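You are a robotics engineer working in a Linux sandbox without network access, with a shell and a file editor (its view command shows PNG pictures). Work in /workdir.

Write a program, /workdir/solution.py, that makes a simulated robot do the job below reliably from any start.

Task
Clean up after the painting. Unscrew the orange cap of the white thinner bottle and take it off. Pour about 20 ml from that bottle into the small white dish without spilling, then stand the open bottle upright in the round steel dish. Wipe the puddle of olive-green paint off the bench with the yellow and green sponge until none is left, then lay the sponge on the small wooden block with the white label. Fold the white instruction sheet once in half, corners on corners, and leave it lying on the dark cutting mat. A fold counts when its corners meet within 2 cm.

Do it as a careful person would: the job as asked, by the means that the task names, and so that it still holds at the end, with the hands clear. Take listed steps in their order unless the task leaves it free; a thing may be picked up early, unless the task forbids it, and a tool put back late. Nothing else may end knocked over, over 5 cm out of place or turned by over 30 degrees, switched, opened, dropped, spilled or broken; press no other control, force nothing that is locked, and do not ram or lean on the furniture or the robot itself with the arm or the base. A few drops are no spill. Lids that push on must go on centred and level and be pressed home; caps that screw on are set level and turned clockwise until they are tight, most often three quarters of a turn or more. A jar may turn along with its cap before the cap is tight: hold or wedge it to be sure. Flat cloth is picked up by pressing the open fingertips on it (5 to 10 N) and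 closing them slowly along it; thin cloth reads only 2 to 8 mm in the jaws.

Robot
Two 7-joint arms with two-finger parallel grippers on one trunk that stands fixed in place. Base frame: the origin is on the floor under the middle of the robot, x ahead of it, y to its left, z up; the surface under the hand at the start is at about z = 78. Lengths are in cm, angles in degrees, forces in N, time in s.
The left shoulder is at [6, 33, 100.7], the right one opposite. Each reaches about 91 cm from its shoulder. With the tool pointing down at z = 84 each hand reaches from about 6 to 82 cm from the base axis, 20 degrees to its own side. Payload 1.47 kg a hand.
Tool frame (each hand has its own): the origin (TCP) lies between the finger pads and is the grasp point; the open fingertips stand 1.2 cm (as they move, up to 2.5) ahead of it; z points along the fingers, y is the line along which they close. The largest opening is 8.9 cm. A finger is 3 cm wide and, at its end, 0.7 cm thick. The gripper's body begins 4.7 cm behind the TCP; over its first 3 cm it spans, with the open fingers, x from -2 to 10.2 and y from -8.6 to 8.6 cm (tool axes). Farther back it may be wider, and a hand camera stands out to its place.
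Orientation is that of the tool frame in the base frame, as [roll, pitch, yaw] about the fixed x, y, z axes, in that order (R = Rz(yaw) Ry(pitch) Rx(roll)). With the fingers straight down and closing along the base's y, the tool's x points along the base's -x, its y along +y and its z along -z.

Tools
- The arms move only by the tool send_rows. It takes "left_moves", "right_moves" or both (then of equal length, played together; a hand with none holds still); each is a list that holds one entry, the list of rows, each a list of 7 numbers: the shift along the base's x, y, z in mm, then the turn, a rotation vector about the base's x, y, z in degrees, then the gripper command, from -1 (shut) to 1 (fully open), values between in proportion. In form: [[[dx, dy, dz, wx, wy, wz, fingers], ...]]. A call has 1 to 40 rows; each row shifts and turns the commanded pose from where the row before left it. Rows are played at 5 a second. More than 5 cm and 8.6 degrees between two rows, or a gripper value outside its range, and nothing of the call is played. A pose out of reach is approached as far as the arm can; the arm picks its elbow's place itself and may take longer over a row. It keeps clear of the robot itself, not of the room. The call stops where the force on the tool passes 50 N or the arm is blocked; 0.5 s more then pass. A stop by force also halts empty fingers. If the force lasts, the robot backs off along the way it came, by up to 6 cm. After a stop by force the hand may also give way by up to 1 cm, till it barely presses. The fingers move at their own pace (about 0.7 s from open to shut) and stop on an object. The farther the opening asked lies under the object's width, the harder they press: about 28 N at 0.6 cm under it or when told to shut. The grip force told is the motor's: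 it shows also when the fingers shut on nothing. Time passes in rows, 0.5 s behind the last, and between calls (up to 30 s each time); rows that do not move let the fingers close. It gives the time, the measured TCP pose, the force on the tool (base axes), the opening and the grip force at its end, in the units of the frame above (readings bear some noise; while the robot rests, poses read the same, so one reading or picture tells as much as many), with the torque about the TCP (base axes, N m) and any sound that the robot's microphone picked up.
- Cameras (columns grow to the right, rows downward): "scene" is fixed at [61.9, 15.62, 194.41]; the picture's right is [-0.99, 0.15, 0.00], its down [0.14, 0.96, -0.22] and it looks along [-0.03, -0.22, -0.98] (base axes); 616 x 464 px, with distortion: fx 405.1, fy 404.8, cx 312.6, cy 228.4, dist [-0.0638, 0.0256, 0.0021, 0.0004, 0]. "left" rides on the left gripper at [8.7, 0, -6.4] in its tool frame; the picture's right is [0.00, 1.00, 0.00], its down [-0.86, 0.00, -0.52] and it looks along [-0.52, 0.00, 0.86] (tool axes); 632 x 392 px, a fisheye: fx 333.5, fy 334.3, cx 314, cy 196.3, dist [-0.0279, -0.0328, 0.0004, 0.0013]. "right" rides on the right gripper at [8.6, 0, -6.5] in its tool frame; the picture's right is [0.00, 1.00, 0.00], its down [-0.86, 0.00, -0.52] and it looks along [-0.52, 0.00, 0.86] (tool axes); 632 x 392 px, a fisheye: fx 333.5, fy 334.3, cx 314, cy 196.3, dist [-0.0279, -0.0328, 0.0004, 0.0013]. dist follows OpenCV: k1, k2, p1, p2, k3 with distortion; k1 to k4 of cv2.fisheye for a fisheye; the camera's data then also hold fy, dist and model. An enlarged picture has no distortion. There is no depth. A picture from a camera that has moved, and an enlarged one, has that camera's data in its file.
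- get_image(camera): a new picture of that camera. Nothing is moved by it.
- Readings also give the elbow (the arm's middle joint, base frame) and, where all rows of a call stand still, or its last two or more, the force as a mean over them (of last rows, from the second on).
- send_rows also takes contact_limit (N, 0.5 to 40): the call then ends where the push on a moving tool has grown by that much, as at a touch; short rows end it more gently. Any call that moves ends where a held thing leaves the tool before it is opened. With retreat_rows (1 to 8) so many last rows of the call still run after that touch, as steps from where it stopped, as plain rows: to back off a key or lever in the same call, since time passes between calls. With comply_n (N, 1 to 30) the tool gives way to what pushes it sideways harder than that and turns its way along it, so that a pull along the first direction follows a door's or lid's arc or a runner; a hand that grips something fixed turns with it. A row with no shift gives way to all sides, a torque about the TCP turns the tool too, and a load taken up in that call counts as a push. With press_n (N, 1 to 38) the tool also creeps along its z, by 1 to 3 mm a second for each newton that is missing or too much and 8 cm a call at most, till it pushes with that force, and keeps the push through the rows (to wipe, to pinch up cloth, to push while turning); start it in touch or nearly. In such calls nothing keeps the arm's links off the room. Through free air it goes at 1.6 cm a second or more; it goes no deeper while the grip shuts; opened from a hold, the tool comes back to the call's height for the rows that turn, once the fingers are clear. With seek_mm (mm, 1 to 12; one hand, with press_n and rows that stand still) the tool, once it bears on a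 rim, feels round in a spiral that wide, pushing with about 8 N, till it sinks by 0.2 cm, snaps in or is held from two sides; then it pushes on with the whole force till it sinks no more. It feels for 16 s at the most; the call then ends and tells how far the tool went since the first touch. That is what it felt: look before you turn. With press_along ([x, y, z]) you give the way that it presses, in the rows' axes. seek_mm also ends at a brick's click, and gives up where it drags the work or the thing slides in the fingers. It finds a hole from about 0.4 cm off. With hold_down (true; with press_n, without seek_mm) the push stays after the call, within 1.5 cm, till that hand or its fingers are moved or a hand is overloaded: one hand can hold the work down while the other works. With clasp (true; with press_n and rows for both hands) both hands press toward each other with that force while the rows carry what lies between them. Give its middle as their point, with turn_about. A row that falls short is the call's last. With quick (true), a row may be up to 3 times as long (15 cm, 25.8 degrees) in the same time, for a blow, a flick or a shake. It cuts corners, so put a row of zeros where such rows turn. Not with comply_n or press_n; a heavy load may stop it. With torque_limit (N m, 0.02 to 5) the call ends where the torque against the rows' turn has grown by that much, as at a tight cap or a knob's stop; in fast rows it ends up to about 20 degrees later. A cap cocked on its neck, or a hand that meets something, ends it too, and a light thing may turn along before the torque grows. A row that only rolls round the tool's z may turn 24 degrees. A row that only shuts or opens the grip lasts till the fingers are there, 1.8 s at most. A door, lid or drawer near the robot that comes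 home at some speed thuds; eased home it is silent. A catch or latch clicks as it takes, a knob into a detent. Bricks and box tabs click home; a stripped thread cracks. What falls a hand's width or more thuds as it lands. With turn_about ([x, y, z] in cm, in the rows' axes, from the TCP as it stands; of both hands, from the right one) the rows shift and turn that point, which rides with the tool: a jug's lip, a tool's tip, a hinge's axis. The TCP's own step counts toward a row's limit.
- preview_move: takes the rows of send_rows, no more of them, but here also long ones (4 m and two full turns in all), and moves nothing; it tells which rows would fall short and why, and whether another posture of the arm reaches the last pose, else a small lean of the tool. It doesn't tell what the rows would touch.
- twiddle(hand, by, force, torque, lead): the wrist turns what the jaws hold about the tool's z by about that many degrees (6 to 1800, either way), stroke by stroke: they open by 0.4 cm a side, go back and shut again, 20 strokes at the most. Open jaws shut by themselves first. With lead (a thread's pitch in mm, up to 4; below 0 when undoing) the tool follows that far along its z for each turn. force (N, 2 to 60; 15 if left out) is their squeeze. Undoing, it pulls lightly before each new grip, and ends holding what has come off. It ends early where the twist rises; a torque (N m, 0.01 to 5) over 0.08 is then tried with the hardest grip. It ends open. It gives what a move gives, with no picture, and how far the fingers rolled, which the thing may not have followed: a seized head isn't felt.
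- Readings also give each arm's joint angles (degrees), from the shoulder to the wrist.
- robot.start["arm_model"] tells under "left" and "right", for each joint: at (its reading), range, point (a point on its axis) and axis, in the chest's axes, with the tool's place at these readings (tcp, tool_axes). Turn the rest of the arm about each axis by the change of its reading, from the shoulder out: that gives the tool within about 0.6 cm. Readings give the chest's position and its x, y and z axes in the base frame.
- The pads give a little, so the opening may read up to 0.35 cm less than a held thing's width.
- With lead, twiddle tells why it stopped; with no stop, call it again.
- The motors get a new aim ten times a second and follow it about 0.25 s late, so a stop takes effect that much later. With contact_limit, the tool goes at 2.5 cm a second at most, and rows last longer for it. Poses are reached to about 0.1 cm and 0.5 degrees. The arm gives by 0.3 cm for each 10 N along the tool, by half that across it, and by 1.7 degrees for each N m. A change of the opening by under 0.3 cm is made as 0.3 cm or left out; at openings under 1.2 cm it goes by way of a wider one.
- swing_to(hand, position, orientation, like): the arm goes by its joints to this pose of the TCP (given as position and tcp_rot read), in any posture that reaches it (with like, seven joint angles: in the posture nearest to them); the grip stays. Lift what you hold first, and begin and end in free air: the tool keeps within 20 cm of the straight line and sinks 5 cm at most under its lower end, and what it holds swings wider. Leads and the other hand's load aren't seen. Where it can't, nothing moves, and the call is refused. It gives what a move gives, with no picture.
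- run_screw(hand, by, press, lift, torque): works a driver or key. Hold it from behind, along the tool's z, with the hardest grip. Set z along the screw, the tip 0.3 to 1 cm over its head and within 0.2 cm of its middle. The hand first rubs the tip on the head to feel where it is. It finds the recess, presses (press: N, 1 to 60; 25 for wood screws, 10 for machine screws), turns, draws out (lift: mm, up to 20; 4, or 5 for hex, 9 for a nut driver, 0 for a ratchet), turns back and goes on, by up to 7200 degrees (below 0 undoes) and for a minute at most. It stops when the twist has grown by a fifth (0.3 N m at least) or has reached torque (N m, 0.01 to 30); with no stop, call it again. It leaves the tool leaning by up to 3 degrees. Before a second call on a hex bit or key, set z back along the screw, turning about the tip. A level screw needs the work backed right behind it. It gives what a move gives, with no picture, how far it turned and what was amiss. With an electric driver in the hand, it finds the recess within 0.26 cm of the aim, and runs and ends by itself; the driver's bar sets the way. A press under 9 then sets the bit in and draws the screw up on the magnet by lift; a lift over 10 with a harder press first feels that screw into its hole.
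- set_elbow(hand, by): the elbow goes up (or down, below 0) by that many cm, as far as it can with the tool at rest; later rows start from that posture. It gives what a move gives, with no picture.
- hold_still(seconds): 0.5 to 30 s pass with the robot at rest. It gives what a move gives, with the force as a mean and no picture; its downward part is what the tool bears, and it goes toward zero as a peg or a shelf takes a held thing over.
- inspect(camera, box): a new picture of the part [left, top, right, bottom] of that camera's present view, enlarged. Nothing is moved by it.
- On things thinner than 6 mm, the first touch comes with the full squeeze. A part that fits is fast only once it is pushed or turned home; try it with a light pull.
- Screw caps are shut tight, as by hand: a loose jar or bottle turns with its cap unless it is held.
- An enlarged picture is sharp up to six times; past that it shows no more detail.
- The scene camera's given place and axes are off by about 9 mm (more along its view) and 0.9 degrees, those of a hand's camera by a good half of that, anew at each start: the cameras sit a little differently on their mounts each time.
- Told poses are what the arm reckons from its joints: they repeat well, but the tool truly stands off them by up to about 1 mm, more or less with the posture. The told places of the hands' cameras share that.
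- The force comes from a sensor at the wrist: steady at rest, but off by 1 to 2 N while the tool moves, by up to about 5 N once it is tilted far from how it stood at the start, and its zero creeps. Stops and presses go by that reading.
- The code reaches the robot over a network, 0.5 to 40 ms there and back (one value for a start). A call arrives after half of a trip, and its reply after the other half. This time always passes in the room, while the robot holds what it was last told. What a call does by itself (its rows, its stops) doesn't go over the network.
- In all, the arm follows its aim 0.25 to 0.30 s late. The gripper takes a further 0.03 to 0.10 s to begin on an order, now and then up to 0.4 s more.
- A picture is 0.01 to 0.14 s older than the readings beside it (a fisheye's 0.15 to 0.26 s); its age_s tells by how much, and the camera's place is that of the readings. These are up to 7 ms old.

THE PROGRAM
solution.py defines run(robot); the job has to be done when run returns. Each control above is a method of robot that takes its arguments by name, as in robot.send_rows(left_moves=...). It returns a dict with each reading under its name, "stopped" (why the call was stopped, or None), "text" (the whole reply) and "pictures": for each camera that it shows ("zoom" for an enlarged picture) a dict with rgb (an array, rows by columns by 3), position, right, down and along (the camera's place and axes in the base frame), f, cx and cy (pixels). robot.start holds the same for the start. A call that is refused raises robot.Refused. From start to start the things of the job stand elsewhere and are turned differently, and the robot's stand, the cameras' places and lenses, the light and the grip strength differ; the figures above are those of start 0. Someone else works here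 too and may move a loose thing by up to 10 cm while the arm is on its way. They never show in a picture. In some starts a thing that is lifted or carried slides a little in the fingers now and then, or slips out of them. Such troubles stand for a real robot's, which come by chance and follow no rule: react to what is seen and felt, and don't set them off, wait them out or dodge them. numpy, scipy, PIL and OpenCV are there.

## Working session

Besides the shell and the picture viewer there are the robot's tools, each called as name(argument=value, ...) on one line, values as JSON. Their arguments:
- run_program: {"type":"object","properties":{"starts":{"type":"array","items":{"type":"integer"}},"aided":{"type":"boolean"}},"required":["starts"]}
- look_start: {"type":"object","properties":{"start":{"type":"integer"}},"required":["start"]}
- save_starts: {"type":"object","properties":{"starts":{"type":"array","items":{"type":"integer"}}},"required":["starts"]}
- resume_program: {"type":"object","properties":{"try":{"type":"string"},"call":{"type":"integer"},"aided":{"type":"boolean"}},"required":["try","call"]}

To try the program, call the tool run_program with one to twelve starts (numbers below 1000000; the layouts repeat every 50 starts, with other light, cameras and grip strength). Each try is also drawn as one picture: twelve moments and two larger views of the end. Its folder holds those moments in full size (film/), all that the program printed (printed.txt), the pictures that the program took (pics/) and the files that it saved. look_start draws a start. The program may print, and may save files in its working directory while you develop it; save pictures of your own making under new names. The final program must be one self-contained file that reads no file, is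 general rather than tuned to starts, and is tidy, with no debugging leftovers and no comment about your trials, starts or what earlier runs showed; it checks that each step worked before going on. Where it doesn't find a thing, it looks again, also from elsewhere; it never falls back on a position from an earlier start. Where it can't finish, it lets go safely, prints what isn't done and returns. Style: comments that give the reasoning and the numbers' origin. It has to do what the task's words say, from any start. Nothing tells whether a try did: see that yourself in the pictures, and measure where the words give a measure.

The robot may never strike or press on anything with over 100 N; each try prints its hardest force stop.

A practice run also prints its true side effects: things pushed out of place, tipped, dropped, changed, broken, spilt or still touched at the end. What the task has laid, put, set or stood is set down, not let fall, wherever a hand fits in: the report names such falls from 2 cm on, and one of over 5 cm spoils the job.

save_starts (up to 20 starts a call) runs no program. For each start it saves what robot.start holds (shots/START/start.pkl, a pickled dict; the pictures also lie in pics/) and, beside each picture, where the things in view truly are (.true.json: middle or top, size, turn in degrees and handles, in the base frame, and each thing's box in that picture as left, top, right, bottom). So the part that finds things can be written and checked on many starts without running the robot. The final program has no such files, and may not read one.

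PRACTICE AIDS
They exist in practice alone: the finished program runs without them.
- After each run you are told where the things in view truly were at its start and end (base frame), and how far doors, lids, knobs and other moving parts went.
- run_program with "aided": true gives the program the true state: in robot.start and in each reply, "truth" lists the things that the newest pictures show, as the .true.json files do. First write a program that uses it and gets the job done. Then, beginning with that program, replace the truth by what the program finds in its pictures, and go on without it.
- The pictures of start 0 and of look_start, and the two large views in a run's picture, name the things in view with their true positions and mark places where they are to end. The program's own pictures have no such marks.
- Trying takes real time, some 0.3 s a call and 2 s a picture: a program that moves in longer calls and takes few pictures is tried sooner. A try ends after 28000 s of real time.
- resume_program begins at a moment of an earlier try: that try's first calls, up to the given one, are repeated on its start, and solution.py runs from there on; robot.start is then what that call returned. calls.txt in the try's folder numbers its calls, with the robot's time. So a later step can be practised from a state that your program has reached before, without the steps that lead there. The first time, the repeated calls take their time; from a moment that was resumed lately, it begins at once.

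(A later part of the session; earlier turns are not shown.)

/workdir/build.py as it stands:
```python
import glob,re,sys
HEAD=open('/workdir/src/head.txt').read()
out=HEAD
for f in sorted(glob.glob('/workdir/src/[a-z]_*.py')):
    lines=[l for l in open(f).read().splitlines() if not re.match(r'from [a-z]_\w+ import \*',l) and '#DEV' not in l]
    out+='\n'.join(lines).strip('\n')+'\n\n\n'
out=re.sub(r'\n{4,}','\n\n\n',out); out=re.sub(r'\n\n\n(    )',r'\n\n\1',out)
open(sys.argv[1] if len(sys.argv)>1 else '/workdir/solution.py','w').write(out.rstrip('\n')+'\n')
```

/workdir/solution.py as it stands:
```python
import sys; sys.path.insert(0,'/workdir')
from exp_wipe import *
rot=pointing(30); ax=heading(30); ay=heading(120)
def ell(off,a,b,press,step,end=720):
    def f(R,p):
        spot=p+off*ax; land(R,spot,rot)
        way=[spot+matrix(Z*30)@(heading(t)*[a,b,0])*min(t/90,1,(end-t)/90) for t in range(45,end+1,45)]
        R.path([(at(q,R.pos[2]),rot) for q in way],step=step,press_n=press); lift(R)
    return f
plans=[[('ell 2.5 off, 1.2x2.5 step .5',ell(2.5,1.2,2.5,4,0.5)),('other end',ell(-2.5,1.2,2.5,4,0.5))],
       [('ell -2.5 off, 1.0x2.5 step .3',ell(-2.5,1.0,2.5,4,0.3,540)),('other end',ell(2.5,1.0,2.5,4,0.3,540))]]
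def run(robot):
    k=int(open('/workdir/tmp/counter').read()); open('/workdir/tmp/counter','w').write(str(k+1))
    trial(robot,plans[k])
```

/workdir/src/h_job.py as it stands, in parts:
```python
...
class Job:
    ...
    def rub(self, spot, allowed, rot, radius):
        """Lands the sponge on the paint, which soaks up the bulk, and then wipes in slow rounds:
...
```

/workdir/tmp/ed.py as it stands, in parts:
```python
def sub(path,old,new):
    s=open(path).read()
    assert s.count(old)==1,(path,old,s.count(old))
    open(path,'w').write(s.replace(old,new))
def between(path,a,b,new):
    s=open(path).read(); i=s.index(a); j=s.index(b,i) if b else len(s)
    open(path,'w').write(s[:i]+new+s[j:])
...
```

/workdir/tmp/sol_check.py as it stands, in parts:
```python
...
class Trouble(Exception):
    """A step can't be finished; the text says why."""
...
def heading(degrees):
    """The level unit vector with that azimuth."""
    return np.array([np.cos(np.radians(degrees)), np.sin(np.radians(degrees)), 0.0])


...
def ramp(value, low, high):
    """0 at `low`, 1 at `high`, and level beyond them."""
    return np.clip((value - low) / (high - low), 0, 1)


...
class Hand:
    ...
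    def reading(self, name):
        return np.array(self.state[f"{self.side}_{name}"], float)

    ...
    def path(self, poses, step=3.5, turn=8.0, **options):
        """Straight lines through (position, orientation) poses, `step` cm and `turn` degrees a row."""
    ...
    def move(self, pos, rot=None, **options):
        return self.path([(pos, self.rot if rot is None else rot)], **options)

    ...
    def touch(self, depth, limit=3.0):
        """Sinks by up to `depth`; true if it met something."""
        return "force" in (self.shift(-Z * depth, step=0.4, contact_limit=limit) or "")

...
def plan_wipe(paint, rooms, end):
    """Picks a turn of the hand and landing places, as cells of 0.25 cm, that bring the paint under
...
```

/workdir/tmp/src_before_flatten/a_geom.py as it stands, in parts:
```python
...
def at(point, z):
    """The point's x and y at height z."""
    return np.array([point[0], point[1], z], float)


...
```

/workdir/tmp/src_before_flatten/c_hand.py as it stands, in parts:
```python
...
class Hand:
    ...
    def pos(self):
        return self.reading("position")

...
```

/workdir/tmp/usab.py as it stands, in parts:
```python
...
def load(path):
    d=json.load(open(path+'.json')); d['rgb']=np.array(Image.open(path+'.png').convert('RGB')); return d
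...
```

```bash
cd /workdir && python - <<'EOF'
import pickle,numpy as np
np.set_printoptions(precision=2,suppress=True,linewidth=200)
for s,side,a,b in ((13022,'right',36,75),(13031,'left',215,250)):
    tr=pickle.load(open(f'runs/057_start{s}/trace.pkl','rb'))
    print('==',s)
    for i,t in enumerate(tr):
        if a<t[2]<b and t[1]==side:
            print(i,t[0],t[2],t[3],np.round(t[7],2),t[8],(t[9] or '')[:60])
EOF
grep -n -B3 -A12 SLIP runs/057_start13022/log.txt | cut -c1-170; grep -E "^DONE|hold left" runs/057_start13031/log.txt | head -8
```

```text
== 13022
20 send_rows 39.9 [ 28.31 -31.76  85.85] [7.49 0.  ] [ 0.1 -0.1  0. ] 
21 send_rows 41.5 [ 28.3  -31.76  85.86] [ 4.32 28.  ] [-0.1 -0.1  0.1] 
22 send_rows 42.7 [ 28.29 -31.83  90.69] [ 2.57 21.5 ] [-0.2  0.   0.3] stopped in row 3 (right hand): the held thing left the tool;
24 send_rows 45.0 [ 28.33 -31.9  106.01] [ 2.57 28.3 ] [ 0.1  0.1 -0.6] 
25 send_rows 48.0 [ 48.05 -51.94 105.98] [ 2.57 27.9 ] [-0.1  0.2 -0.8] 
26 send_rows 56.5 [ 47.98 -51.92  90.67] [ 2.57 27.8 ] [-0.1  0.1 -0.1] stopped in row 40 (right hand): the force on the tool change
27 send_rows 57.9 [ 47.96 -51.93  90.65] [8.83 0.1 ] [-0.1  0.  -0.1] 
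28 send_rows 59.0 [ 47.93 -51.92  95.67] [8.83 0.  ] [-0.3 -0.1 -0.4] 
29 send_rows 59.8 [ 48.01 -51.9   97.98] [8.83 0.1 ] [-0.2 -0.1 -0.6] 
30 send_rows 61.7 [ 33.85 -50.01 108.01] [8.83 0.  ] [-0.2 -0.2 -0.2] 
38 send_rows 72.8 [ 37.03 -43.92 112.01] [8.83 0.  ] [-0.2 -0.2  0.1] 
39 get_image 72.8 [ 37.03 -43.92 112.01] [8.83 0.  ] [-0.2 -0.2  0.1] 
== 13031
111 send_rows 216.9 [43.29 43.3  93.01] [ 2.05 27.6 ] [ 0.4 -0.1 -0.4] stopped in row 13 (left hand): the force on the tool changed
112 send_rows 218.6 [43.27 43.22 92.93] [5.02 0.1 ] [ 0.1 -0.3 -0.8] 
113 send_rows 219.8 [43.27 43.22 95.94] [5.02 0.  ] [ 0.2  0.  -0.6] 
114 send_rows 220.5 [43.24 43.2  98.02] [5.02 0.  ] [-0.1  0.2 -0.3] 
115 inspect 220.5 [43.24 43.2  98.02] [5.02 0.  ] [-0.1  0.2 -0.3] 
116 send_rows 223.1 [ 34.02  50.03 108.02] [5.02 0.1 ] [ 0.5 -0.2 -0.4] 
117 send_rows 223.9 [ 34.    50.02 107.98] [5.02 0.  ] [ 0.5 -0.2 -0.5] 
119 send_rows 228.3 [ 36.93  43.97 111.95] [5.02 0.1 ] [ 0.1  0.  -0.9] 
120 get_image 228.3 [ 36.93  43.97 111.95] [5.02 0.1 ] [ 0.1  0.  -0.9] 
121 send_rows 230.4 [ 37.06  23.98 112.06] [5.02 0.  ] [ 0.3 -0.4 -0.8] 
122 get_image 230.4 [ 37.06  23.98 112.06] [5.02 0.  ] [ 0.3 -0.4 -0.8] 
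123 send_rows 232.8 [ 36.99   3.99 112.  ] [5.02 0.  ] [ 0.5 -0.1 -0.2] 
124 get_image 232.8 [ 36.99   3.99 112.  ] [5.02 0.  ] [ 0.5 -0.1 -0.2] 
125 send_rows 236.6 [ 34.    50.17 107.93] [5.02 0.  ] [ 0.4 -0.4 -0.1] 
134 send_rows 249.6 [27.7  34.19 97.91] [8.88 0.1 ] [ 0.4 -0.3 -0.3] 
19-DONE the whole job 25.9
20-  found cap [ 28.36 -31.76   0.  ] [0.83]
21-  hold right 4.32 28.0
22:  SLIP right stopped in row 3 (right hand): the held thing left the tool; the commanded pose is now the measured one [ 28.29 -31.83  90.69] 42.7 2.57 21.5
23-  STOP right 40 (right hand): the force on the tool changed by as much as was asked; the commanded pose now 
24-  found cap [ 48.16 -51.87   0.  ] [0.79]
25-  found cap [ 48.12 -51.81   0.  ] [0.93]
26-  hold right 4.32 27.6
27-  STOP right 13 (right hand): the force on the tool changed by as much as was asked; the commanded pose now 
28-  set down True 0.10999999999999943
29-  found cap [ 39.83 -18.     0.  ] [0.89]
30-  hold left 2.57 27.9
31-  hold right 4.32 28.1
32-  twiddle  3.84 [0.  0.3 0. ] [ 0.4 -0.5 -0.9]
33-  twiddle it has come off its thread and is still held 2.59 [-0.5  0.3 -0.2] [ 0.4 -0.3 -1. ]
34-  hold left 2.59 28.3
DONE the whole job 25.7
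  hold left 2.61 27.6
  hold left 2.61 27.9
DONE opening the bottle, pouring and standing it in the steel dish 124.8
DONE laying the cap aside 139.6
DONE pouring 20 ml into the white dish 187.8
  hold left 2.05 27.9
DONE standing the bottle in the steel dish 223.1
```

```bash
cd /workdir; wc -l src/*; grep -n "def " src/h_job.py
```

```text
      0 src/__pycache__
     86 src/a_geom.py
     85 src/b_view.py
    195 src/c_hand.py
     97 src/d_calib.py
    182 src/e_find.py
    146 src/f_room.py
     92 src/g_liquid.py
    628 src/h_job.py
      8 src/head.txt
    365 src/i_fold.py
     37 src/j_run.py
   1921 total
20:def plan_wipe(paint, rooms, end):
45:    def __init__(self, robot):
53:    def other(self, hand):
58:    def survey(self):
82:    def look_around(self):
93:    def place_of(self, shape):
99:    def spot(self, hand, shape):
119:    def roomiest(self, hand, pos, cameras, opening, without):
122:        def merit(camera):
128:    def take(self, hand, shape, z, opening, squeeze, width, cameras):
155:    def set_down(self, hand, spot, z, slack, opening):
169:    def carry(self, hand, spot, rot, underside, shape):
179:    def put_on_bench(self, hand, shape, z, opening, room, cameras, cost):
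192:    def between_hands(self, shape):
194:        def cost(points):
200:    def despite_slips(self, step, shape):
211:    def sideways(self, point):
218:    def unload(self, hand):
228:    def clear(self, hand):
238:    def clear_hands(self):
248:    def bring_bottle(self):
256:    def bottle_has_fallen(self):
264:    def lift_standing(self):
286:    def lift_fallen(self):
303:    def uncap(self):
321:    def lift_cap(self):
338:    def put_cap_aside(self):
340:        def cost(points):
348:    def free_left_hand(self):
356:    def see_mouth(self, view=None):
369:    def follow_mouth(self, view=None):
374:    def holding(self, mouth, way, tilt):
380:    def pouring(self, tilt, lift=0.0, aside=0.0):
392:    def go_to_dish(self):
407:    def pour(self):
430:    def let_run(self, tilt, empty, enough):
443:    def tilt_to(self, tilt, wait=0.0):
463:    def hand_over(self):
485:    def stand_bottle(self):
510:    def take_sponge(self):
512:        def take(hand):
528:    def paint_left(self, middle):
549:    def wiping_room(self, grid, camera):
559:    def wipe(self):
594:    def rub(self, spot, allowed, rot, radius):
607:    def lay_sponge(self):wc: src/__pycache__: Is a directory
```

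```bash
cd /workdir; python build.py; cp solution.py tmp/solution_057.py; wc solution.py; cat exp_wipe.py | head -150
```

```text
 1847 11966 94379 solution.py
import sys,pickle,io,contextlib; sys.path.insert(0,'/workdir')
from dev import *
from i_fold import *
def setup(robot,run,middle,poses):
    st=robot.start; st.setdefault('pictures',{})
    for s in ('left','right'): st['pictures'].update(robot.get_image(camera=s)['pictures'])
    j=Job(robot); L,R=j.left,j.right
    line=[l for l in open(f'/workdir/runs/{run}/log.txt') if 'calib' in l][0]; m=np.array(line[line.index('[')+1:line.index(']')].split(),float)
    L.mount,R.mount=m[:6],m[6:]
    L.tone=tone_of([View(pickle.load(open(f'/workdir/runs/{run}/log.pkl','rb'))[0][2])]) if 0 else tone_of([L.first_sight[0]])
    L.opening=OPEN; R.opening=4.4
    j.room.poses.update({k:np.array(v,float) for k,v in poses.items()})
    return j
def look(j,middle):
    with contextlib.redirect_stdout(io.StringIO()):
        j.right.travel(at(middle-22*Y,87.5),j.right.rot,step=2.5)
        grid,paint=j.paint_left(middle)
    lab,n=ndimage.label(paint>0,np.ones((3,3)))
    spots=[((grid[lab==k]*paint[lab==k][:,None]).sum(0)/paint[lab==k].sum(),paint[lab==k].sum()/16) for k in range(1,n+1)]
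    print('   paint',round(paint.sum()/16,3),[(p[:2].round(1).tolist(),round(float(a),2)) for p,a in spots], j.right.state['time_s'])
    if paint.sum()/16<0.03: return None
    return (grid*paint[...,None]).sum((0,1))/paint.sum()
def land(R,spot,rot):
    with contextlib.redirect_stdout(io.StringIO()):
        R.path([(at(spot,87.0),rot),(at(spot,82.6),rot)],step=2.5); R.touch(2.5,limit=2)
def lift(R):
    print('   z',R.pos[2],R.reading('force'),R.width); R.move(at(R.pos,87.0),step=1.5)
def rounds(R,spot,rot,radius,press,step=0.7,end=720):
    way=[spot+heading(a)*radius*min(a/270,1,(end-a)/90) for a in range(45,end+1,45)]
    R.path([(at(p,R.pos[2]),rot) for p in way],step=step,press_n=press)
def trial(robot,ways,run='057_start13015',middle=(37.7,1.5,78),poses=None):
    middle=np.array(middle,float)
    j=setup(robot,run,middle,poses or {SHEET:(65.7,-2.5,4),DISH:(32.2,-14.9,0),BLOCK:(35.1,-28.8,88),STEEL:(35.1,36.5,0),BOTTLE:(35.1,36.5,0)})
    p=look(j,middle)
    for name,way in ways:
        if p is None: break
        print(name); way(j.right,p); p=look(j,middle)
```

```bash
cd /workdir; sed -n 1,56p src/h_job.py; sed -n 505,628p src/h_job.py
```

```text
from g_liquid import *


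# --------------------------------------------------------------------- the job

# Where the hands meet, and the way the right one points there: well to the left of its forearm,
# as in pouring. In line with the forearm, the wrist could go over to its other side.
MEETING, APPROACH = np.array([52.0, 12.0, 98.0]), 90.0
ON_CAP = MEETING + 7.1 * Z  # the left hand there, with the right one 5.5 cm above the bottle's bottom
WAITING = np.array([42.0, -25.0, 108.0])  # the right hand on its way to and from there
BOTTLE_HEIGHT = 11.6  # without its cap
DOSE = 20.0  # ml
# The openings that the jaws read on the bottle's body, cap and neck, and on the sponge. That is held
# across its narrow side and squeezed by a quarter: a harder grip pops it out.
BODY_WIDTH, CAP_WIDTH, NECK_WIDTH, SPONGE_WIDTH = 4.35, 2.56, 2.05, 4.6
SPONGE_BEARS = 81.8  # the TCP's height when the held sponge meets the bench; squeezed, it bulges by 0.5 cm
ANY_SIDE = range(0, 360, 15)  # for the camera, where a thing is round


def plan_wipe(paint, rooms, end):
    """Picks a turn of the hand and landing places, as cells of 0.25 cm, that bring the paint under
    the sponge. `rooms` tells for each turn where the sponge may go, `end` which end to prefer."""
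    plans = []
    for camera, allowed in rooms.items():
        along, across = np.tensordot(matrix(-Z * camera)[:2, :2], np.mgrid[-22:23, -22:23] / 4, 1)
        inset = np.minimum(4.5 - np.abs(along), 3.0 - np.abs(across))  # the sponge bears on 9 by 6 cm
        # Paint is taken up best well inside the outline, but not under the middle, which the jaws squeeze.
        uptake = np.sqrt(np.clip(inset, 0, 3)) * (1 + ramp(np.abs(along), 1, 2.7) + 0.02 * end * along)
        rest, stops = paint.copy(), []
        while len(stops) < 4:
            gain = cv2.filter2D(rest, -1, uptake, borderType=cv2.BORDER_CONSTANT) * allowed
            stop = np.unravel_index(np.argmax(gain), gain.shape)
            if gain[stop] < 0.01:
                break
            stops.append(stop)
            landing = np.zeros_like(rest)
            landing[stop] = 1
            rest = rest * (cv2.filter2D(landing, -1, 1.0 * (inset > 0), borderType=cv2.BORDER_CONSTANT) < 0.5)
        plans.append((rest.sum() / paint.sum() * 20 + len(stops) + abs(camera - 45) / 300, camera, allowed, stops))
    return min(plans, key=lambda plan: plan[0])[1:]


class Job:

    def __init__(self, robot):
        state = dict(robot.start)
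        self.left, self.right = Hand(robot, state, "left"), Hand(robot, state, "right")
        self.room = Room()
        self.log = []  #DEV
        self.cap_fell = False
        self.mouth = np.array([BOTTLE_HEIGHT - 5.5, 0.0, 0.0]), np.eye(3)  # place and axes in the right tool's frame

    def other(self, hand):
        return self.right if hand is self.left else self.left

    # ---- looking
            raise Trouble("the bottle doesn't stand upright in the steel dish")
        left.park()

    # ---- the paint

    def take_sponge(self):
        """Ends with the sponge in the right hand; the left one fetches it if need be."""
        def take(hand):
            # The fingertips stay 1 cm over the bench, so that only the sponge bears on it in wiping.
            return self.take(hand, SPONGE, 81.3, OPEN, 4.4, SPONGE_WIDTH, lambda pose: [pose[2], pose[2] + 180])

        left, right = self.left, self.right
        for _ in range(3):
            if take(right):
                del self.room.poses[SPONGE]
                right.shift(Z * 5.5, step=1.5)
                return
            right.park()
            if not take(left):
                break
            self.put_on_bench(left, SPONGE, SPONGE_BEARS, OPEN, 6.5, ANY_SIDE, self.between_hands(SPONGE))
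        raise Trouble("the sponge is out of reach")

    def paint_left(self, middle):
        """The places where the left camera sees paint, on a grid round the puddle's middle."""
        left = self.left
        left.travel(*vantage(middle, 40, pointing(left.outward(middle), 23)))  # from straight above, past the bottle
        view = left.zoom(middle, 15)
        left.park()
        plan = Plan(view, middle, 13, BENCH, 0.0625)
        redness, warmth, _ = (plan.draw(tint) for tint in view.tints)
        bench = plan.seen.copy()
        sight = plan.points - view.position
        for shape in self.room.poses:  # a thing hides the bench behind it as well
            for z in np.linspace(BENCH, self.room.taken[shape][3], 7):
                bench &= self.room.gaps(shape, view.position + sight * ((z - view.position[2]) / sight[..., 2:])) > 0.6
        sheet = self.room.poses[SHEET]
        bench &= (plan.points - at(sheet, 0)) @ heading(wrap(sheet[2], 180)) < -14  # short of the dark mat under it
        self.log.append(('paint', plan.rgb, redness, warmth, bench))  #DEV
        # A fifth of the paint's full step in redness also finds thin smears; glare is told by its low warmth.
        paint = bench & (redness < np.median(redness[bench]) - 0.075) & (warmth > 0.3)
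        paint = ndimage.binary_opening(paint, np.ones((2, 2)))
        return plan.points[::4, ::4], paint.reshape(len(paint) // 4, 4, -1, 4).mean((1, 3))

    def wiping_room(self, grid, camera):
        """Where the sponge's middle may go, with the hand turned that way."""
        points = grid[::2, ::2, None]
        outline = oblong(9.4, 6.6, 0, 0.5)[::3] @ matrix(Z * camera).T
        outline = np.vstack([outline, (outline + np.roll(outline, 1, 0)) / 2])
        hand = hand_points(Z * 3.5, pointing(camera), 4.6)
        room = np.minimum(self.room.clearance(points + outline) - 0.5, self.room.clearance(points + hand) - 1.2)
        room = np.minimum(room, self.room.gaps(SHEET, points + outline).min(-1) - 1.0)
        return cv2.resize(room, grid.shape[1::-1]) > 0

    def wipe(self):
        """Wipes and looks in turn, till the left camera sees no more paint."""
        right, room = self.right, self.room
        self.place_of(SHEET)  # the sponge has to keep off it
        views = self.look_around()  # what stands round the puddle may have been moved by now
        for shape in DISH, SPONGE, BLOCK:
            room.refind(shape, views)
        if room.puddle is None:
            room.find_puddle(views)
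        if room.puddle is None:
            raise Trouble("no puddle was found")
        middle = room.puddle.mean(0)
        self.take_sponge()
        aside = at(middle - 22 * Y, 87.5)
        self.carry(right, aside, right.rot, 4.0, SPONGE)
        for round_ in range(12):
            grid, paint = self.paint_left(middle)
            print('  paint', round_, round(paint.sum() / 16, 3), right.state['time_s'])  #DEV
            if round_ == 0:
                # The paint may have drawn together; the faint film that it leaves is wiped as well.
                paint = np.maximum(paint, np.linalg.norm(grid[:, :, None] - room.puddle, axis=-1).min(-1) < 0.4)
            if paint.sum() / 16 < 0.035:  # square cm; the camera's grain gives half of that
                return
            rooms = {camera: self.wiping_room(grid, camera) for camera in range(-90, 181, 30)}
            camera, allowed, stops = plan_wipe(paint, rooms, (-1) ** round_)
            print('  plan', camera, [grid[stop][:2] for stop in stops])  #DEV
            if not stops:
                break
            rot = pointing(camera)
            right.travel(aside, rot)
            for stop in stops:
                self.rub(grid[stop], grid[allowed], rot, 2.5 if round_ == 0 else 1.5)
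            right.travel(aside, rot, step=2.5)
        raise Trouble(f"about {paint.sum() / 16:.2f} square cm of paint are left")

    def rub(self, spot, allowed, rot, radius):
        """Lands the sponge on the paint, which soaks up the bulk, and then wipes in slow rounds:
        a straight or fast stroke would only push beads of paint ahead of it."""
        right = self.right
        right.path([(at(spot, 87.0), rot), (at(spot, 82.6), rot)], step=2.5)
        if not right.touch(2.5, limit=2):
            raise Trouble("the sponge doesn't meet the bench")
        wanted = [spot + heading(angle) * radius * min(angle / 270, 1, (720 - angle) / 90)
                  for angle in range(45, 721, 45)]
        way = [allowed[np.argmin(np.linalg.norm(allowed - point, axis=1))] for point in wanted]
        right.path([(at(point, right.pos[2]), rot) for point in way], step=0.7, press_n=4)
        right.move(at(right.pos, 87.0), step=1.5)

    def lay_sponge(self):
        """Lays the sponge along the block's middle, and checks that it is seen up there."""
        right, room = self.right, self.room
        self.left.park()
        z = SPONGE_BEARS + BLOCK.top - BENCH
        for _ in range(5):
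            if not right.carrying:
                self.take_sponge()
            pose = self.place_of(BLOCK)
            label = at(pose, 0) - 5 * heading(pose[2])
            rot = self.roomiest(right, at(pose, z), [pose[2], pose[2] + 180], OPEN, [BLOCK])
            # The sponge hides what is under it, so the label is first brought under the camera.
            right.rise(88)
            right.travel(np.maximum(at(label - 4 * rot[:, 0], 96), NEAREST), rot, step=2.5, turn=6)
            seen = self.spot(right, BLOCK)
            if apart(seen, pose) > 2 or abs(wrap(seen[2] - pose[2])) > 15:
                continue
            if self.set_down(right, seen, z, 2.2, OPEN):
                room.poses[SPONGE], room.taken[SPONGE] = seen, (*ROOM_TAKEN[SPONGE][:3], 83.0)
                if apart(self.spot(right, SPONGE), seen) < 2.5:
                    return right.park()
        raise Trouble("the sponge can't be laid on the block")
```

```bash
cd /workdir; cat src/c_hand.py; for r in runs/05[4-7]_*; do [ -f $r/log.txt ] && echo $r $(grep "^  paint" $r/log.txt | awk '{print $2}' | tr '\n' ' '); done
```

```text
import sys  #DEV
from a_geom import *
from b_view import *


# --------------------------------------------------------------------- hands

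OPEN = 8.9
AT_REST = [-15, -30, -12, 126, -6, 84, -25]  # a parked arm's joints, with the elbow over the line to the wrist
NEAREST = [20.0, -np.inf, -np.inf]  # the bench begins here, and closer in the arms can't fold enough
CLEAR = 98.0  # at this height the fingers pass 4 cm over the bottle, the tallest thing on the bench


class Hand:
    """One arm with its gripper and camera. Both hands share `state`, the newest readings."""

    def __init__(self, robot, state, side):
        self.robot, self.state, self.side = robot, state, side
        self.sign = 1 if side == "left" else -1
        self.shoulder = np.array([6.0, 33.0 * self.sign, 100.7])
        self.opening = OPEN
        self.carrying = False
        self.held_width = 0.0
        self.mount, self.tone = np.zeros(6), WOOD
        self.first_sight = View(state["pictures"][side]), self.pos, self.rot

    def call(self, name, **arguments):
        reply = getattr(self.robot, name)(**arguments)
        self.state.update(reply)
        self.state.setdefault('trace', []).append((name, self.side, self.state['time_s'], self.pos, self.rot, self.reading('joint angles'), self.reading('elbow'), (self.width, float(self.reading('gripper_force'))), self.reading('force'), reply.get('stopped'), sys._getframe(1).f_code.co_name))  #DEV
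        if self.carrying and ("left the" in (reply.get("stopped") or "") or not self.presses(self.held_width, 0.9)):
            self.carrying = False
            print('  SLIP', self.side, reply["stopped"], self.pos, self.state["time_s"], self.width, self.reading("gripper_force"))  #DEV
            raise Slipped(f"it slipped out of the {self.side} hand")
        return reply

    def reading(self, name):
        return np.array(self.state[f"{self.side}_{name}"], float)

    @property
    def pos(self):
        return self.reading("position")

    @property
    def rot(self):
        return Rotation.from_euler("xyz", self.reading("tcp_rot"), degrees=True).as_matrix()

    @property
    def width(self):
        return float(self.reading("gripper_width"))

    @property
    def loaded(self):
        """Whether the jaws press on anything at all, be it at another width than they took it."""
        return self.width > 1 and self.reading("gripper_force") >= 1.5

    def outward(self, point):
        """The azimuth from the shoulder to the point."""
        return azimuth(np.asarray(point) - self.shoulder)

    def reaches(self, point):
        """Pointing down, the tool gets 71 cm from its shoulder, and the robot keeps it 14 cm from the
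        other one, with the camera standing out by 10 cm; the rest is margin."""
        return apart(point, self.shoulder) <= 67 and apart(point, self.shoulder * [1, -1, 1]) >= 25

    def moves(self, rows):
        """Rows of six numbers as send_rows takes them, with the jaws' command added."""
        jaw = float(np.clip(2 * self.opening / OPEN - 1, -1, 1))
        return {f"{self.side}_moves": [[[*map(float, row), jaw] for row in rows]]}

    def send(self, rows, **options):
        """Plays rows of six numbers; returns why they were stopped, or None."""
        for first in range(0, len(rows), 40):
            stopped = self.call("send_rows", **self.moves(rows[first:first + 40]), **options)["stopped"]
            if stopped:
                print('  STOP', self.side, stopped[15:110])  #DEV
                return stopped
        return None

    def path(self, poses, step=3.5, turn=8.0, **options):
        """Straight lines through (position, orientation) poses, `step` cm and `turn` degrees a row."""
        pos, rot, rows = self.pos, self.rot, []
        for next_pos, next_rot in poses:
            shift, swing = next_pos - pos, turn_of(next_rot @ rot.T)
            count = int(max(np.linalg.norm(shift) / step, np.linalg.norm(swing) / turn)) + 1
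            rows += [[*(10 * shift / count), *(swing / count)]] * count
            pos, rot = next_pos, next_rot
        return self.send(rows, **options)

    def move(self, pos, rot=None, **options):
        return self.path([(pos, self.rot if rot is None else rot)], **options)

    def shift(self, by, **options):
        return self.move(self.pos + by, **options)

    def travel(self, pos, rot, step=3.5, turn=8.0):
        """A straight move that turns the way round that the last joint allows: its stop lies
        where the camera faces the arm's own shoulder, so the camera never passes that side."""
        start = self.pos
        (tilt0, camera0), (tilt1, camera1) = tilt_and_camera(self.rot), tilt_and_camera(rot)
        by_joint = self.outward(start) + self.sign * self.reading("joint angles")[6]
        camera0 = by_joint + wrap(camera0 - by_joint)
        camera1 = self.outward(pos) + wrap(camera1 - self.outward(pos))
        count = int(max(np.linalg.norm(pos - start) / step,
                        np.hypot(camera1 - camera0, np.linalg.norm(tilt1 - tilt0)) / turn) * 1.03) + 1
        poses = [(start + (pos - start) * part,
                  matrix(tilt0 + (tilt1 - tilt0) * part) @ pointing(camera0 + (camera1 - camera0) * part))
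                 for part in np.linspace(0, 1, count + 1)[1:]]
        self.path(poses, step=step, turn=turn)
        self.arrive(pos, rot)

    def arrive(self, pos, rot):
        """Checks that a pose in free air was reached, and makes up a shortfall once."""
        for last in (False, True):
            if np.linalg.norm(self.pos - pos) < 0.5 and np.linalg.norm(turn_of(rot @ self.rot.T)) < 2:
                return
            print('  SHORT', self.side, self.pos - pos, turn_of(rot @ self.rot.T), self.reading("joint angles"))  #DEV
            if last:
                raise Trouble(f"the {self.side} hand can't get to {np.round(pos)}")
            self.move(pos, rot, step=2.0)

    def rise(self, z, **options):
        if self.pos[2] < z - 0.5:
            self.move(at(self.pos, z), **options)

    def grip(self, opening, rows=1, **options):
        """Drives the jaws to that opening and returns the one they came to."""
        self.opening = opening
        self.send([np.zeros(6)] * rows, **options)
        return self.width

    def presses(self, width, slack):
        """Whether the jaws press on something of about that width. The force drops for a moment
        when a thing only slides in them, so a low reading counts only if it stays low."""
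        for _ in range(2):
            if abs(self.width - width) < slack and self.reading("gripper_force") < 1.5:
                print('  DIP', self.side, self.width, self.reading("gripper_force"), self.state["time_s"])  #DEV
                self.state.update(self.robot.hold_still(seconds=0.5))
        return abs(self.width - width) < slack and self.reading("gripper_force") >= 1.5

    def hold(self, opening, width):
        """Closes on a thing of that width; true if the jaws then have it."""
        self.held_width = self.grip(opening)
        self.carrying = self.presses(width, 0.5)
        print('  hold', self.side, self.width, self.reading("gripper_force"))  #DEV
        return self.carrying

    def release(self, opening):
        self.carrying = False
        self.grip(opening)

    def touch(self, depth, limit=3.0):
        """Sinks by up to `depth`; true if it met something."""
        return "force" in (self.shift(-Z * depth, step=0.4, contact_limit=limit) or "")

    def picture(self, name, **arguments):
        # A picture is up to 0.26 s old: without a pause it shows the arm still settling.
        time.sleep(0.4)
        pictures = self.call(name, camera=self.side, **arguments)["pictures"]
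        return View(pictures.get("zoom") or pictures[self.side], self.mount, self.tone)

    def look(self):
        return self.picture("get_image")

    def zoom(self, point, radius):
        """An enlarged picture of what lies within `radius` cm of a point."""
        first, first_pos, first_rot = self.first_sight
        point = first_pos + first_rot @ self.rot.T @ (point - self.pos)
        height, width = first.rgb.shape[:2]
        half = min(np.arctan(radius / np.linalg.norm(point - first.position)) * first.f, height / 2)
        u, v = np.clip(first.project(point), half, [width - half, height - half])
        return self.picture("inspect", box=[int(u - half), int(v - half), int(u + half), int(v + half)])

    def park(self):
        """Out to its own side, clear of the other arm's work and high above the bench. With every
        move the posture drifts, toward a low elbow or a joint's stop, so it is also set back here."""
        self.rise(CLEAR)
        home = np.array([34.0, 50.0 * self.sign, 108.0])
        if self.reading("joint angles")[5] > 0:
            self.travel(home, pointing(0))
        else:  # the wrist has gone over to its other side, from where no straight move gets there
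            print('  UNFLIP', self.side, self.reading("joint angles"))  #DEV
            self.rise(home[2])
        if np.abs(self.reading("joint angles") - AT_REST).max() > 10:
            q0 = self.reading("joint angles")  #DEV
            with suppress(self.robot.Refused):
                self.call("swing_to", hand=self.side, position=home.tolist(), orientation=[180, 0, 0], like=AT_REST)
            print('  swing', self.side, q0.round(), self.reading("joint angles").round())  #DEV


def shift_both(left, right, by):
    """Both hands go the same way together, half a cm a row."""
    count = min(int(np.linalg.norm(by) / 0.5) + 1, 40)
    rows = [np.r_[10 * by / count, 0, 0, 0]] * count
    left.call("send_rows", **left.moves(rows), **right.moves(rows))
runs/054_start11000 0 1 2
runs/054_start11017 0 1 2 3 4 5
runs/054_start11019 0 1 2 3
runs/054_start11020 0 1 2 3
runs/054_start11021 0 1 2 3 4
runs/054_start11023 0 1 2 3 4
runs/054_start11026 0 1 2 3
runs/054_start11027 0 1 2
runs/054_start11028 0 1 2
runs/054_start11030 0 1 2 3 4 5
runs/054_start11032 0 1
runs/054_start11033 0 1 2 3
runs/056_start12002 0 1 2 3
runs/056_start12005 0 1 2
runs/056_start12009 0 1 2
runs/056_start12012 0 1
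runs/056_start12014 0 1
runs/056_start12023 0 1 2
runs/056_start12024 0 1 2 3
runs/056_start12029 0 1 2 3 4
runs/056_start12034 0 1
runs/056_start12036 0 1 2 3 4
runs/056_start12037 0 1 2
runs/056_start12039 0 1 2
runs/057_start12023 0 1 2 3
runs/057_start12037 0 1 2
runs/057_start12039 0 1 2 3
runs/057_start13001 0 1
runs/057_start13003 0 1 2
runs/057_start13007 0 1 2 3 4 5
runs/057_start13010 0 1 2
runs/057_start13015 0 1 2 3 4 5 6 7 8 9 10 11
runs/057_start13018 0 1 2 3
runs/057_start13022 0 1 2
runs/057_start13031 0 1 2
runs/057_start13035 0 1 2
```

```bash
cd /workdir; cat tmp/ed.py; ls runs | tail -8; cat runs/06[2-4]*/printed.txt | head -70; grep -n "def ramp" -A4 src/a_geom.py
```

```text
def sub(path,old,new):
    s=open(path).read()
    assert s.count(old)==1,(path,old,s.count(old))
    open(path,'w').write(s.replace(old,new))
def between(path,a,b,new):
    s=open(path).read(); i=s.index(a); j=s.index(b,i) if b else len(s)
    open(path,'w').write(s[:i]+new+s[j:])
A='src/a_geom.py';V='src/b_view.py';H='src/c_hand.py'; J='src/h_job.py'; F='src/i_fold.py'; R='src/f_room.py'; G='src/g_liquid.py'; N='src/j_run.py'; E_='src/e_find.py'
057_start13035
058_start13015
059_start13015
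060_start13015
061_start13015
062_start13015
063_start13015
064_start13015
   paint 0.367 [([39.3, -3.3], 0.2), ([40.1, -3.2], 0.09), ([40.8, -3.4], 0.08)] 366.8
mid 4N r1.5
   z 81.52 [ 1.1 -1.5  3.8] 4.68
   paint 0.254 [([39.2, -3.1], 0.07), ([40.0, -3.0], 0.14), ([40.7, -3.4], 0.05)] 389.2
mid 4N r2.5
   z 81.54 [ 1.5 -1.5  3.5] 4.68
   paint 0.039 [([40.7, -3.4], 0.04)] 414.6
mid 2N r2.5
   z 81.76 [ 0.6 -0.4  2.1] 4.68
   paint 0.0 [] 440.7
   paint 0.367 [([39.3, -3.3], 0.2), ([40.1, -3.2], 0.09), ([40.8, -3.4], 0.08)] 366.8
ell 2.5 off, 1.2x2.5 step .5
   z 81.53 [ 1.5 -1.6  3.6] 4.68
   paint 0.359 [([40.4, -3.2], 0.36)] 394.2
other end
   z 81.55 [ 1.5 -0.7  3.9] 4.68
   paint 0.215 [([40.5, -2.9], 0.21)] 422.9
   paint 0.379 [([39.3, -3.3], 0.21), ([40.2, -3.2], 0.09), ([40.8, -3.4], 0.08)] 366.8
ell -2.5 off, 1.0x2.5 step .3
   z 81.49 [-1.4  1.8  3.9] 4.68
   paint 0.562 [([40.0, -3.5], 0.56)] 396.6
other end
   z 81.52 [-2.   1.8  3.7] 4.68
   paint 0.027 [([40.5, -3.4], 0.03)] 425.5
48:def ramp(value, low, high):
49-    """0 at `low`, 1 at `high`, and level beyond them."""
50-    return np.clip((value - low) / (high - low), 0, 1)
51-
52-
```

```bash
cd /workdir; cat > tmp/e1.py <<'EOF'
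import sys; sys.path.insert(0,'tmp')
from ed import *
sub(J,'''    the sponge. `rooms` tells for each turn where the sponge may go, `end` which end to prefer."""''',
'''    the sponge. `rooms` tells for each turn where the sponge may go, `end` which part of it to use:
    one end or the other (1, -1), or the middle (0)."""''')
sub(J,'''        # Paint is taken up best well inside the outline, but not under the middle, which the jaws squeeze.
        uptake = np.sqrt(np.clip(inset, 0, 3)) * (1 + ramp(np.abs(along), 1, 2.7) + 0.02 * end * along)
''','''        favour = ramp(np.abs(along), 1, 2.7) + 0.02 * end * along if end else -0.05 * np.abs(along)
        uptake = np.sqrt(np.clip(inset, 0, 3)) * (1 + favour)  # paint is taken up best well inside the outline
''')
sub(J,"for round_ in range(12):","for round_ in range(16):")
sub(J,'''            camera, allowed, stops = plan_wipe(paint, rooms, (-1) ** round_)
''','''            # Beads that one part of the sponge leaves are taken up by another, so the parts take turns.
            end = (1, 0, -1, 0)[round_ % 4]
            camera, allowed, stops = plan_wipe(paint, rooms, end)
''')
sub(J,'''                self.rub(grid[stop], grid[allowed], rot, 2.5 if round_ == 0 else 1.5)
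''','''                self.rub(grid[stop], grid[allowed], rot, radius=1.5 if round_ and end else 2.5, dabs=0 if end else 8)
''')
between(J,"    def rub(self","    def lay_sponge",'''    def rub(self, spot, allowed, rot, radius, dabs):
        """Lands the sponge on the paint, which soaks up the bulk, and then wipes in slow rounds:
        a straight or fast stroke would only push beads of paint ahead of it. Dabs, each a little
        elsewhere, then blot what the rounds have passed over."""
        def near(offset, z):
            return at(allowed[np.argmin(np.linalg.norm(allowed - spot - offset, axis=1))], z), rot

        right = self.right
        right.path([(at(spot, 87.0), rot), (at(spot, 82.6), rot)], step=2.5)
        if not right.touch(2.5, limit=2):
            raise Trouble("the sponge doesn't meet the bench")
        z = right.pos[2]
        right.path([near(heading(angle) * radius * min(angle / 270, 1, (720 - angle) / 90), z)
                    for angle in range(45, 721, 45)], step=0.7, press_n=4)
        z = right.pos[2]
        print('  rub', round(z, 2), right.reading('force'))  #DEV
        # Steps of the golden angle spread the dabs evenly; 0.2 cm deeper than for 4 N makes it about 6 N.
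        offsets = [0.5 * np.sqrt(count) * heading(137.5 * count) for count in range(dabs)]
        right.path([near(offset, z + lift) for offset in offsets for lift in (1.0, -0.2, -0.2, 1.0)], step=1.3)
        right.move(at(right.pos, 87.0), step=1.5)

''')
EOF
python tmp/e1.py; grep -l "dab" exp_*.py tmp/*.py | head; for r in runs/05[89]* runs/06[01]*; do echo $r; cat $r/printed.txt | head -30; done; ls runs/060_start13015
```

```text
exp_smooth.py
tmp/e1.py
tmp/i_fold_old.py
tmp/i_fold_v2.py
tmp/sol_check.py
tmp/solution_057.py
runs/058_start13015
numpy/_core/fromnumeric.py:3860: RuntimeWarning: Mean of empty slice.
  return _methods._mean(a, axis=axis, dtype=dtype,
numpy/_core/_methods.py:144: RuntimeWarning: invalid value encountered in divide
  ret = ret.dtype.type(ret / rcount)
   paint 0.0 [] 366.1
runs/059_start13015
   paint 0.367 [([39.3, -3.3], 0.2), ([40.1, -3.2], 0.09), ([40.8, -3.4], 0.08)] 366.8
8N end
   z 81.03 [-1.1 -4.   7. ] 4.72
   paint 0.332 [([39.5, -3.2], 0.02), ([40.4, -2.9], 0.26), ([41.0, -3.5], 0.05)] 388.5
8N other end
   z 80.97 [-0.8 -3.9  7.6] 4.72
   paint 0.184 [([40.4, -2.5], 0.18)] 410.7
8N mid
   z 80.94 [-0.2 -4.   7. ] 4.72
   paint 0.035 [([40.7, -2.2], 0.04)] 433.3
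runs/060_start13015
   paint 0.363 [([39.4, -3.2], 0.21), ([40.5, -3.2], 0.15)] 365.4
dwell
   z 81.6 [-0.5  0.2  3.7] 4.68
   paint 0.352 [([39.7, -3.2], 0.35)] 390.1
dabs
   z 82.48 [0.  0.5 0.7] 4.63
   paint 0.031 [([40.1, -3.0], 0.03)] 417.1
dabs
   z 82.44 [0.3 0.7 0.2] 4.63
   paint 0.0 [] 444.7
runs/061_start13015
   paint 0.363 [([39.4, -3.2], 0.21), ([40.5, -3.2], 0.15)] 365.4
stroke along
   z 81.56 [-1.6 -0.9  3.8] 4.68
   paint 0.59 [([39.3, -3.3], 0.29), ([40.5, -3.1], 0.3)] 387.6
stroke across
   z 81.56 [ 1.2 -0.9  3.4] 4.68
   paint 0.0 [] 409.4
calls.txt
film
film.png
pics
printed.txt
solution.py
```

```bash
cd /workdir; cat runs/060_start13015/solution.py; grep -n "def near\|def at\b\|def at(" -A3 src/*.py; grep -n "def heading" -A3 src/a_geom.py
```

```text
import sys; sys.path.insert(0,'/workdir')
from exp_wipe import *
rot=pointing(30); ax=heading(30); ay=heading(120)
def dwell(R,p):
    land(R,p+1.5*ax,rot); R.send([np.zeros(6)]*40,press_n=4); lift(R)
def dabs(R,p):
    land(R,p+1.5*ax,rot)
    c=p+1.5*ax; way=[]
    for k in range(8):
        q=c+heading(k*137)*0.5*np.sqrt(k); way+=[(at(q,82.5),rot),(at(q,81.3),rot),(at(q,82.5),rot)]
    R.path(way,step=0.7); lift(R)
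def stroke(d):
    def f(R,p):
        land(R,p-2.5*d,rot); R.path([(at(p+2.5*d,R.pos[2]),rot)],step=0.2,press_n=4); lift(R)
    return f
def big(off,radius,press,end,step=0.7):
    def f(R,p):
        spot=p+off*ax; land(R,spot,rot); rounds(R,spot,rot,radius,press,step,end); lift(R)
    return f
plans=[[('dwell',dwell),('dabs',dabs),('dabs',dabs)],
       [('stroke along',stroke(ax)),('stroke across',stroke(ay*0.8)),('stroke back',stroke(-ax))],
       [('mid 4N r1.5',big(0,1.5,4,720)),('mid 4N r2.5',big(0,2.5,4,720)),('mid 2N r2.5',big(0,2.5,2,720))]]
def run(robot):
    k=int(open('/workdir/tmp/counter').read()); open('/workdir/tmp/counter','w').write(str(k+1))
    trial(robot,plans[k])
src/a_geom.py:38:def at(point, z):
src/a_geom.py-39-    """The point's x and y at height z."""
src/a_geom.py-40-    return np.array([point[0], point[1], z], float)
src/a_geom.py-41-
--
src/h_job.py:601:        def near(offset, z):
src/h_job.py-602-            return at(allowed[np.argmin(np.linalg.norm(allowed - spot - offset, axis=1))], z), rot
src/h_job.py-603-
src/h_job.py-604-        right = self.right
25:def heading(degrees):
26-    """The level unit vector with that azimuth."""
27-    return np.array([np.cos(np.radians(degrees)), np.sin(np.radians(degrees)), 0.0])
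28-
```

```bash
cd /workdir; cat > tmp/e2.py <<'EOF'
import sys; sys.path.insert(0,'tmp')
from ed import *
sub(J,"makes it about 6 N.","makes it about 5 N.")
sub(J,"for lift in (1.0, -0.2, -0.2, 1.0)], step=1.3)","for lift in (1.0, -0.2, -0.2, 1.0)], step=0.7)")
EOF
python tmp/e2.py; python build.py tmp/sol_check.py; python -c "
import sys; sys.path.insert(0,'tmp'); import sol_check"; awk 'length>120' tmp/sol_check.py; cat tmp/dev_solution.py; cp tmp/dev_solution.py solution.py
```

```text
import sys; sys.path.insert(0,'/workdir')
import devmain
def run(robot): devmain.whole(robot)
```

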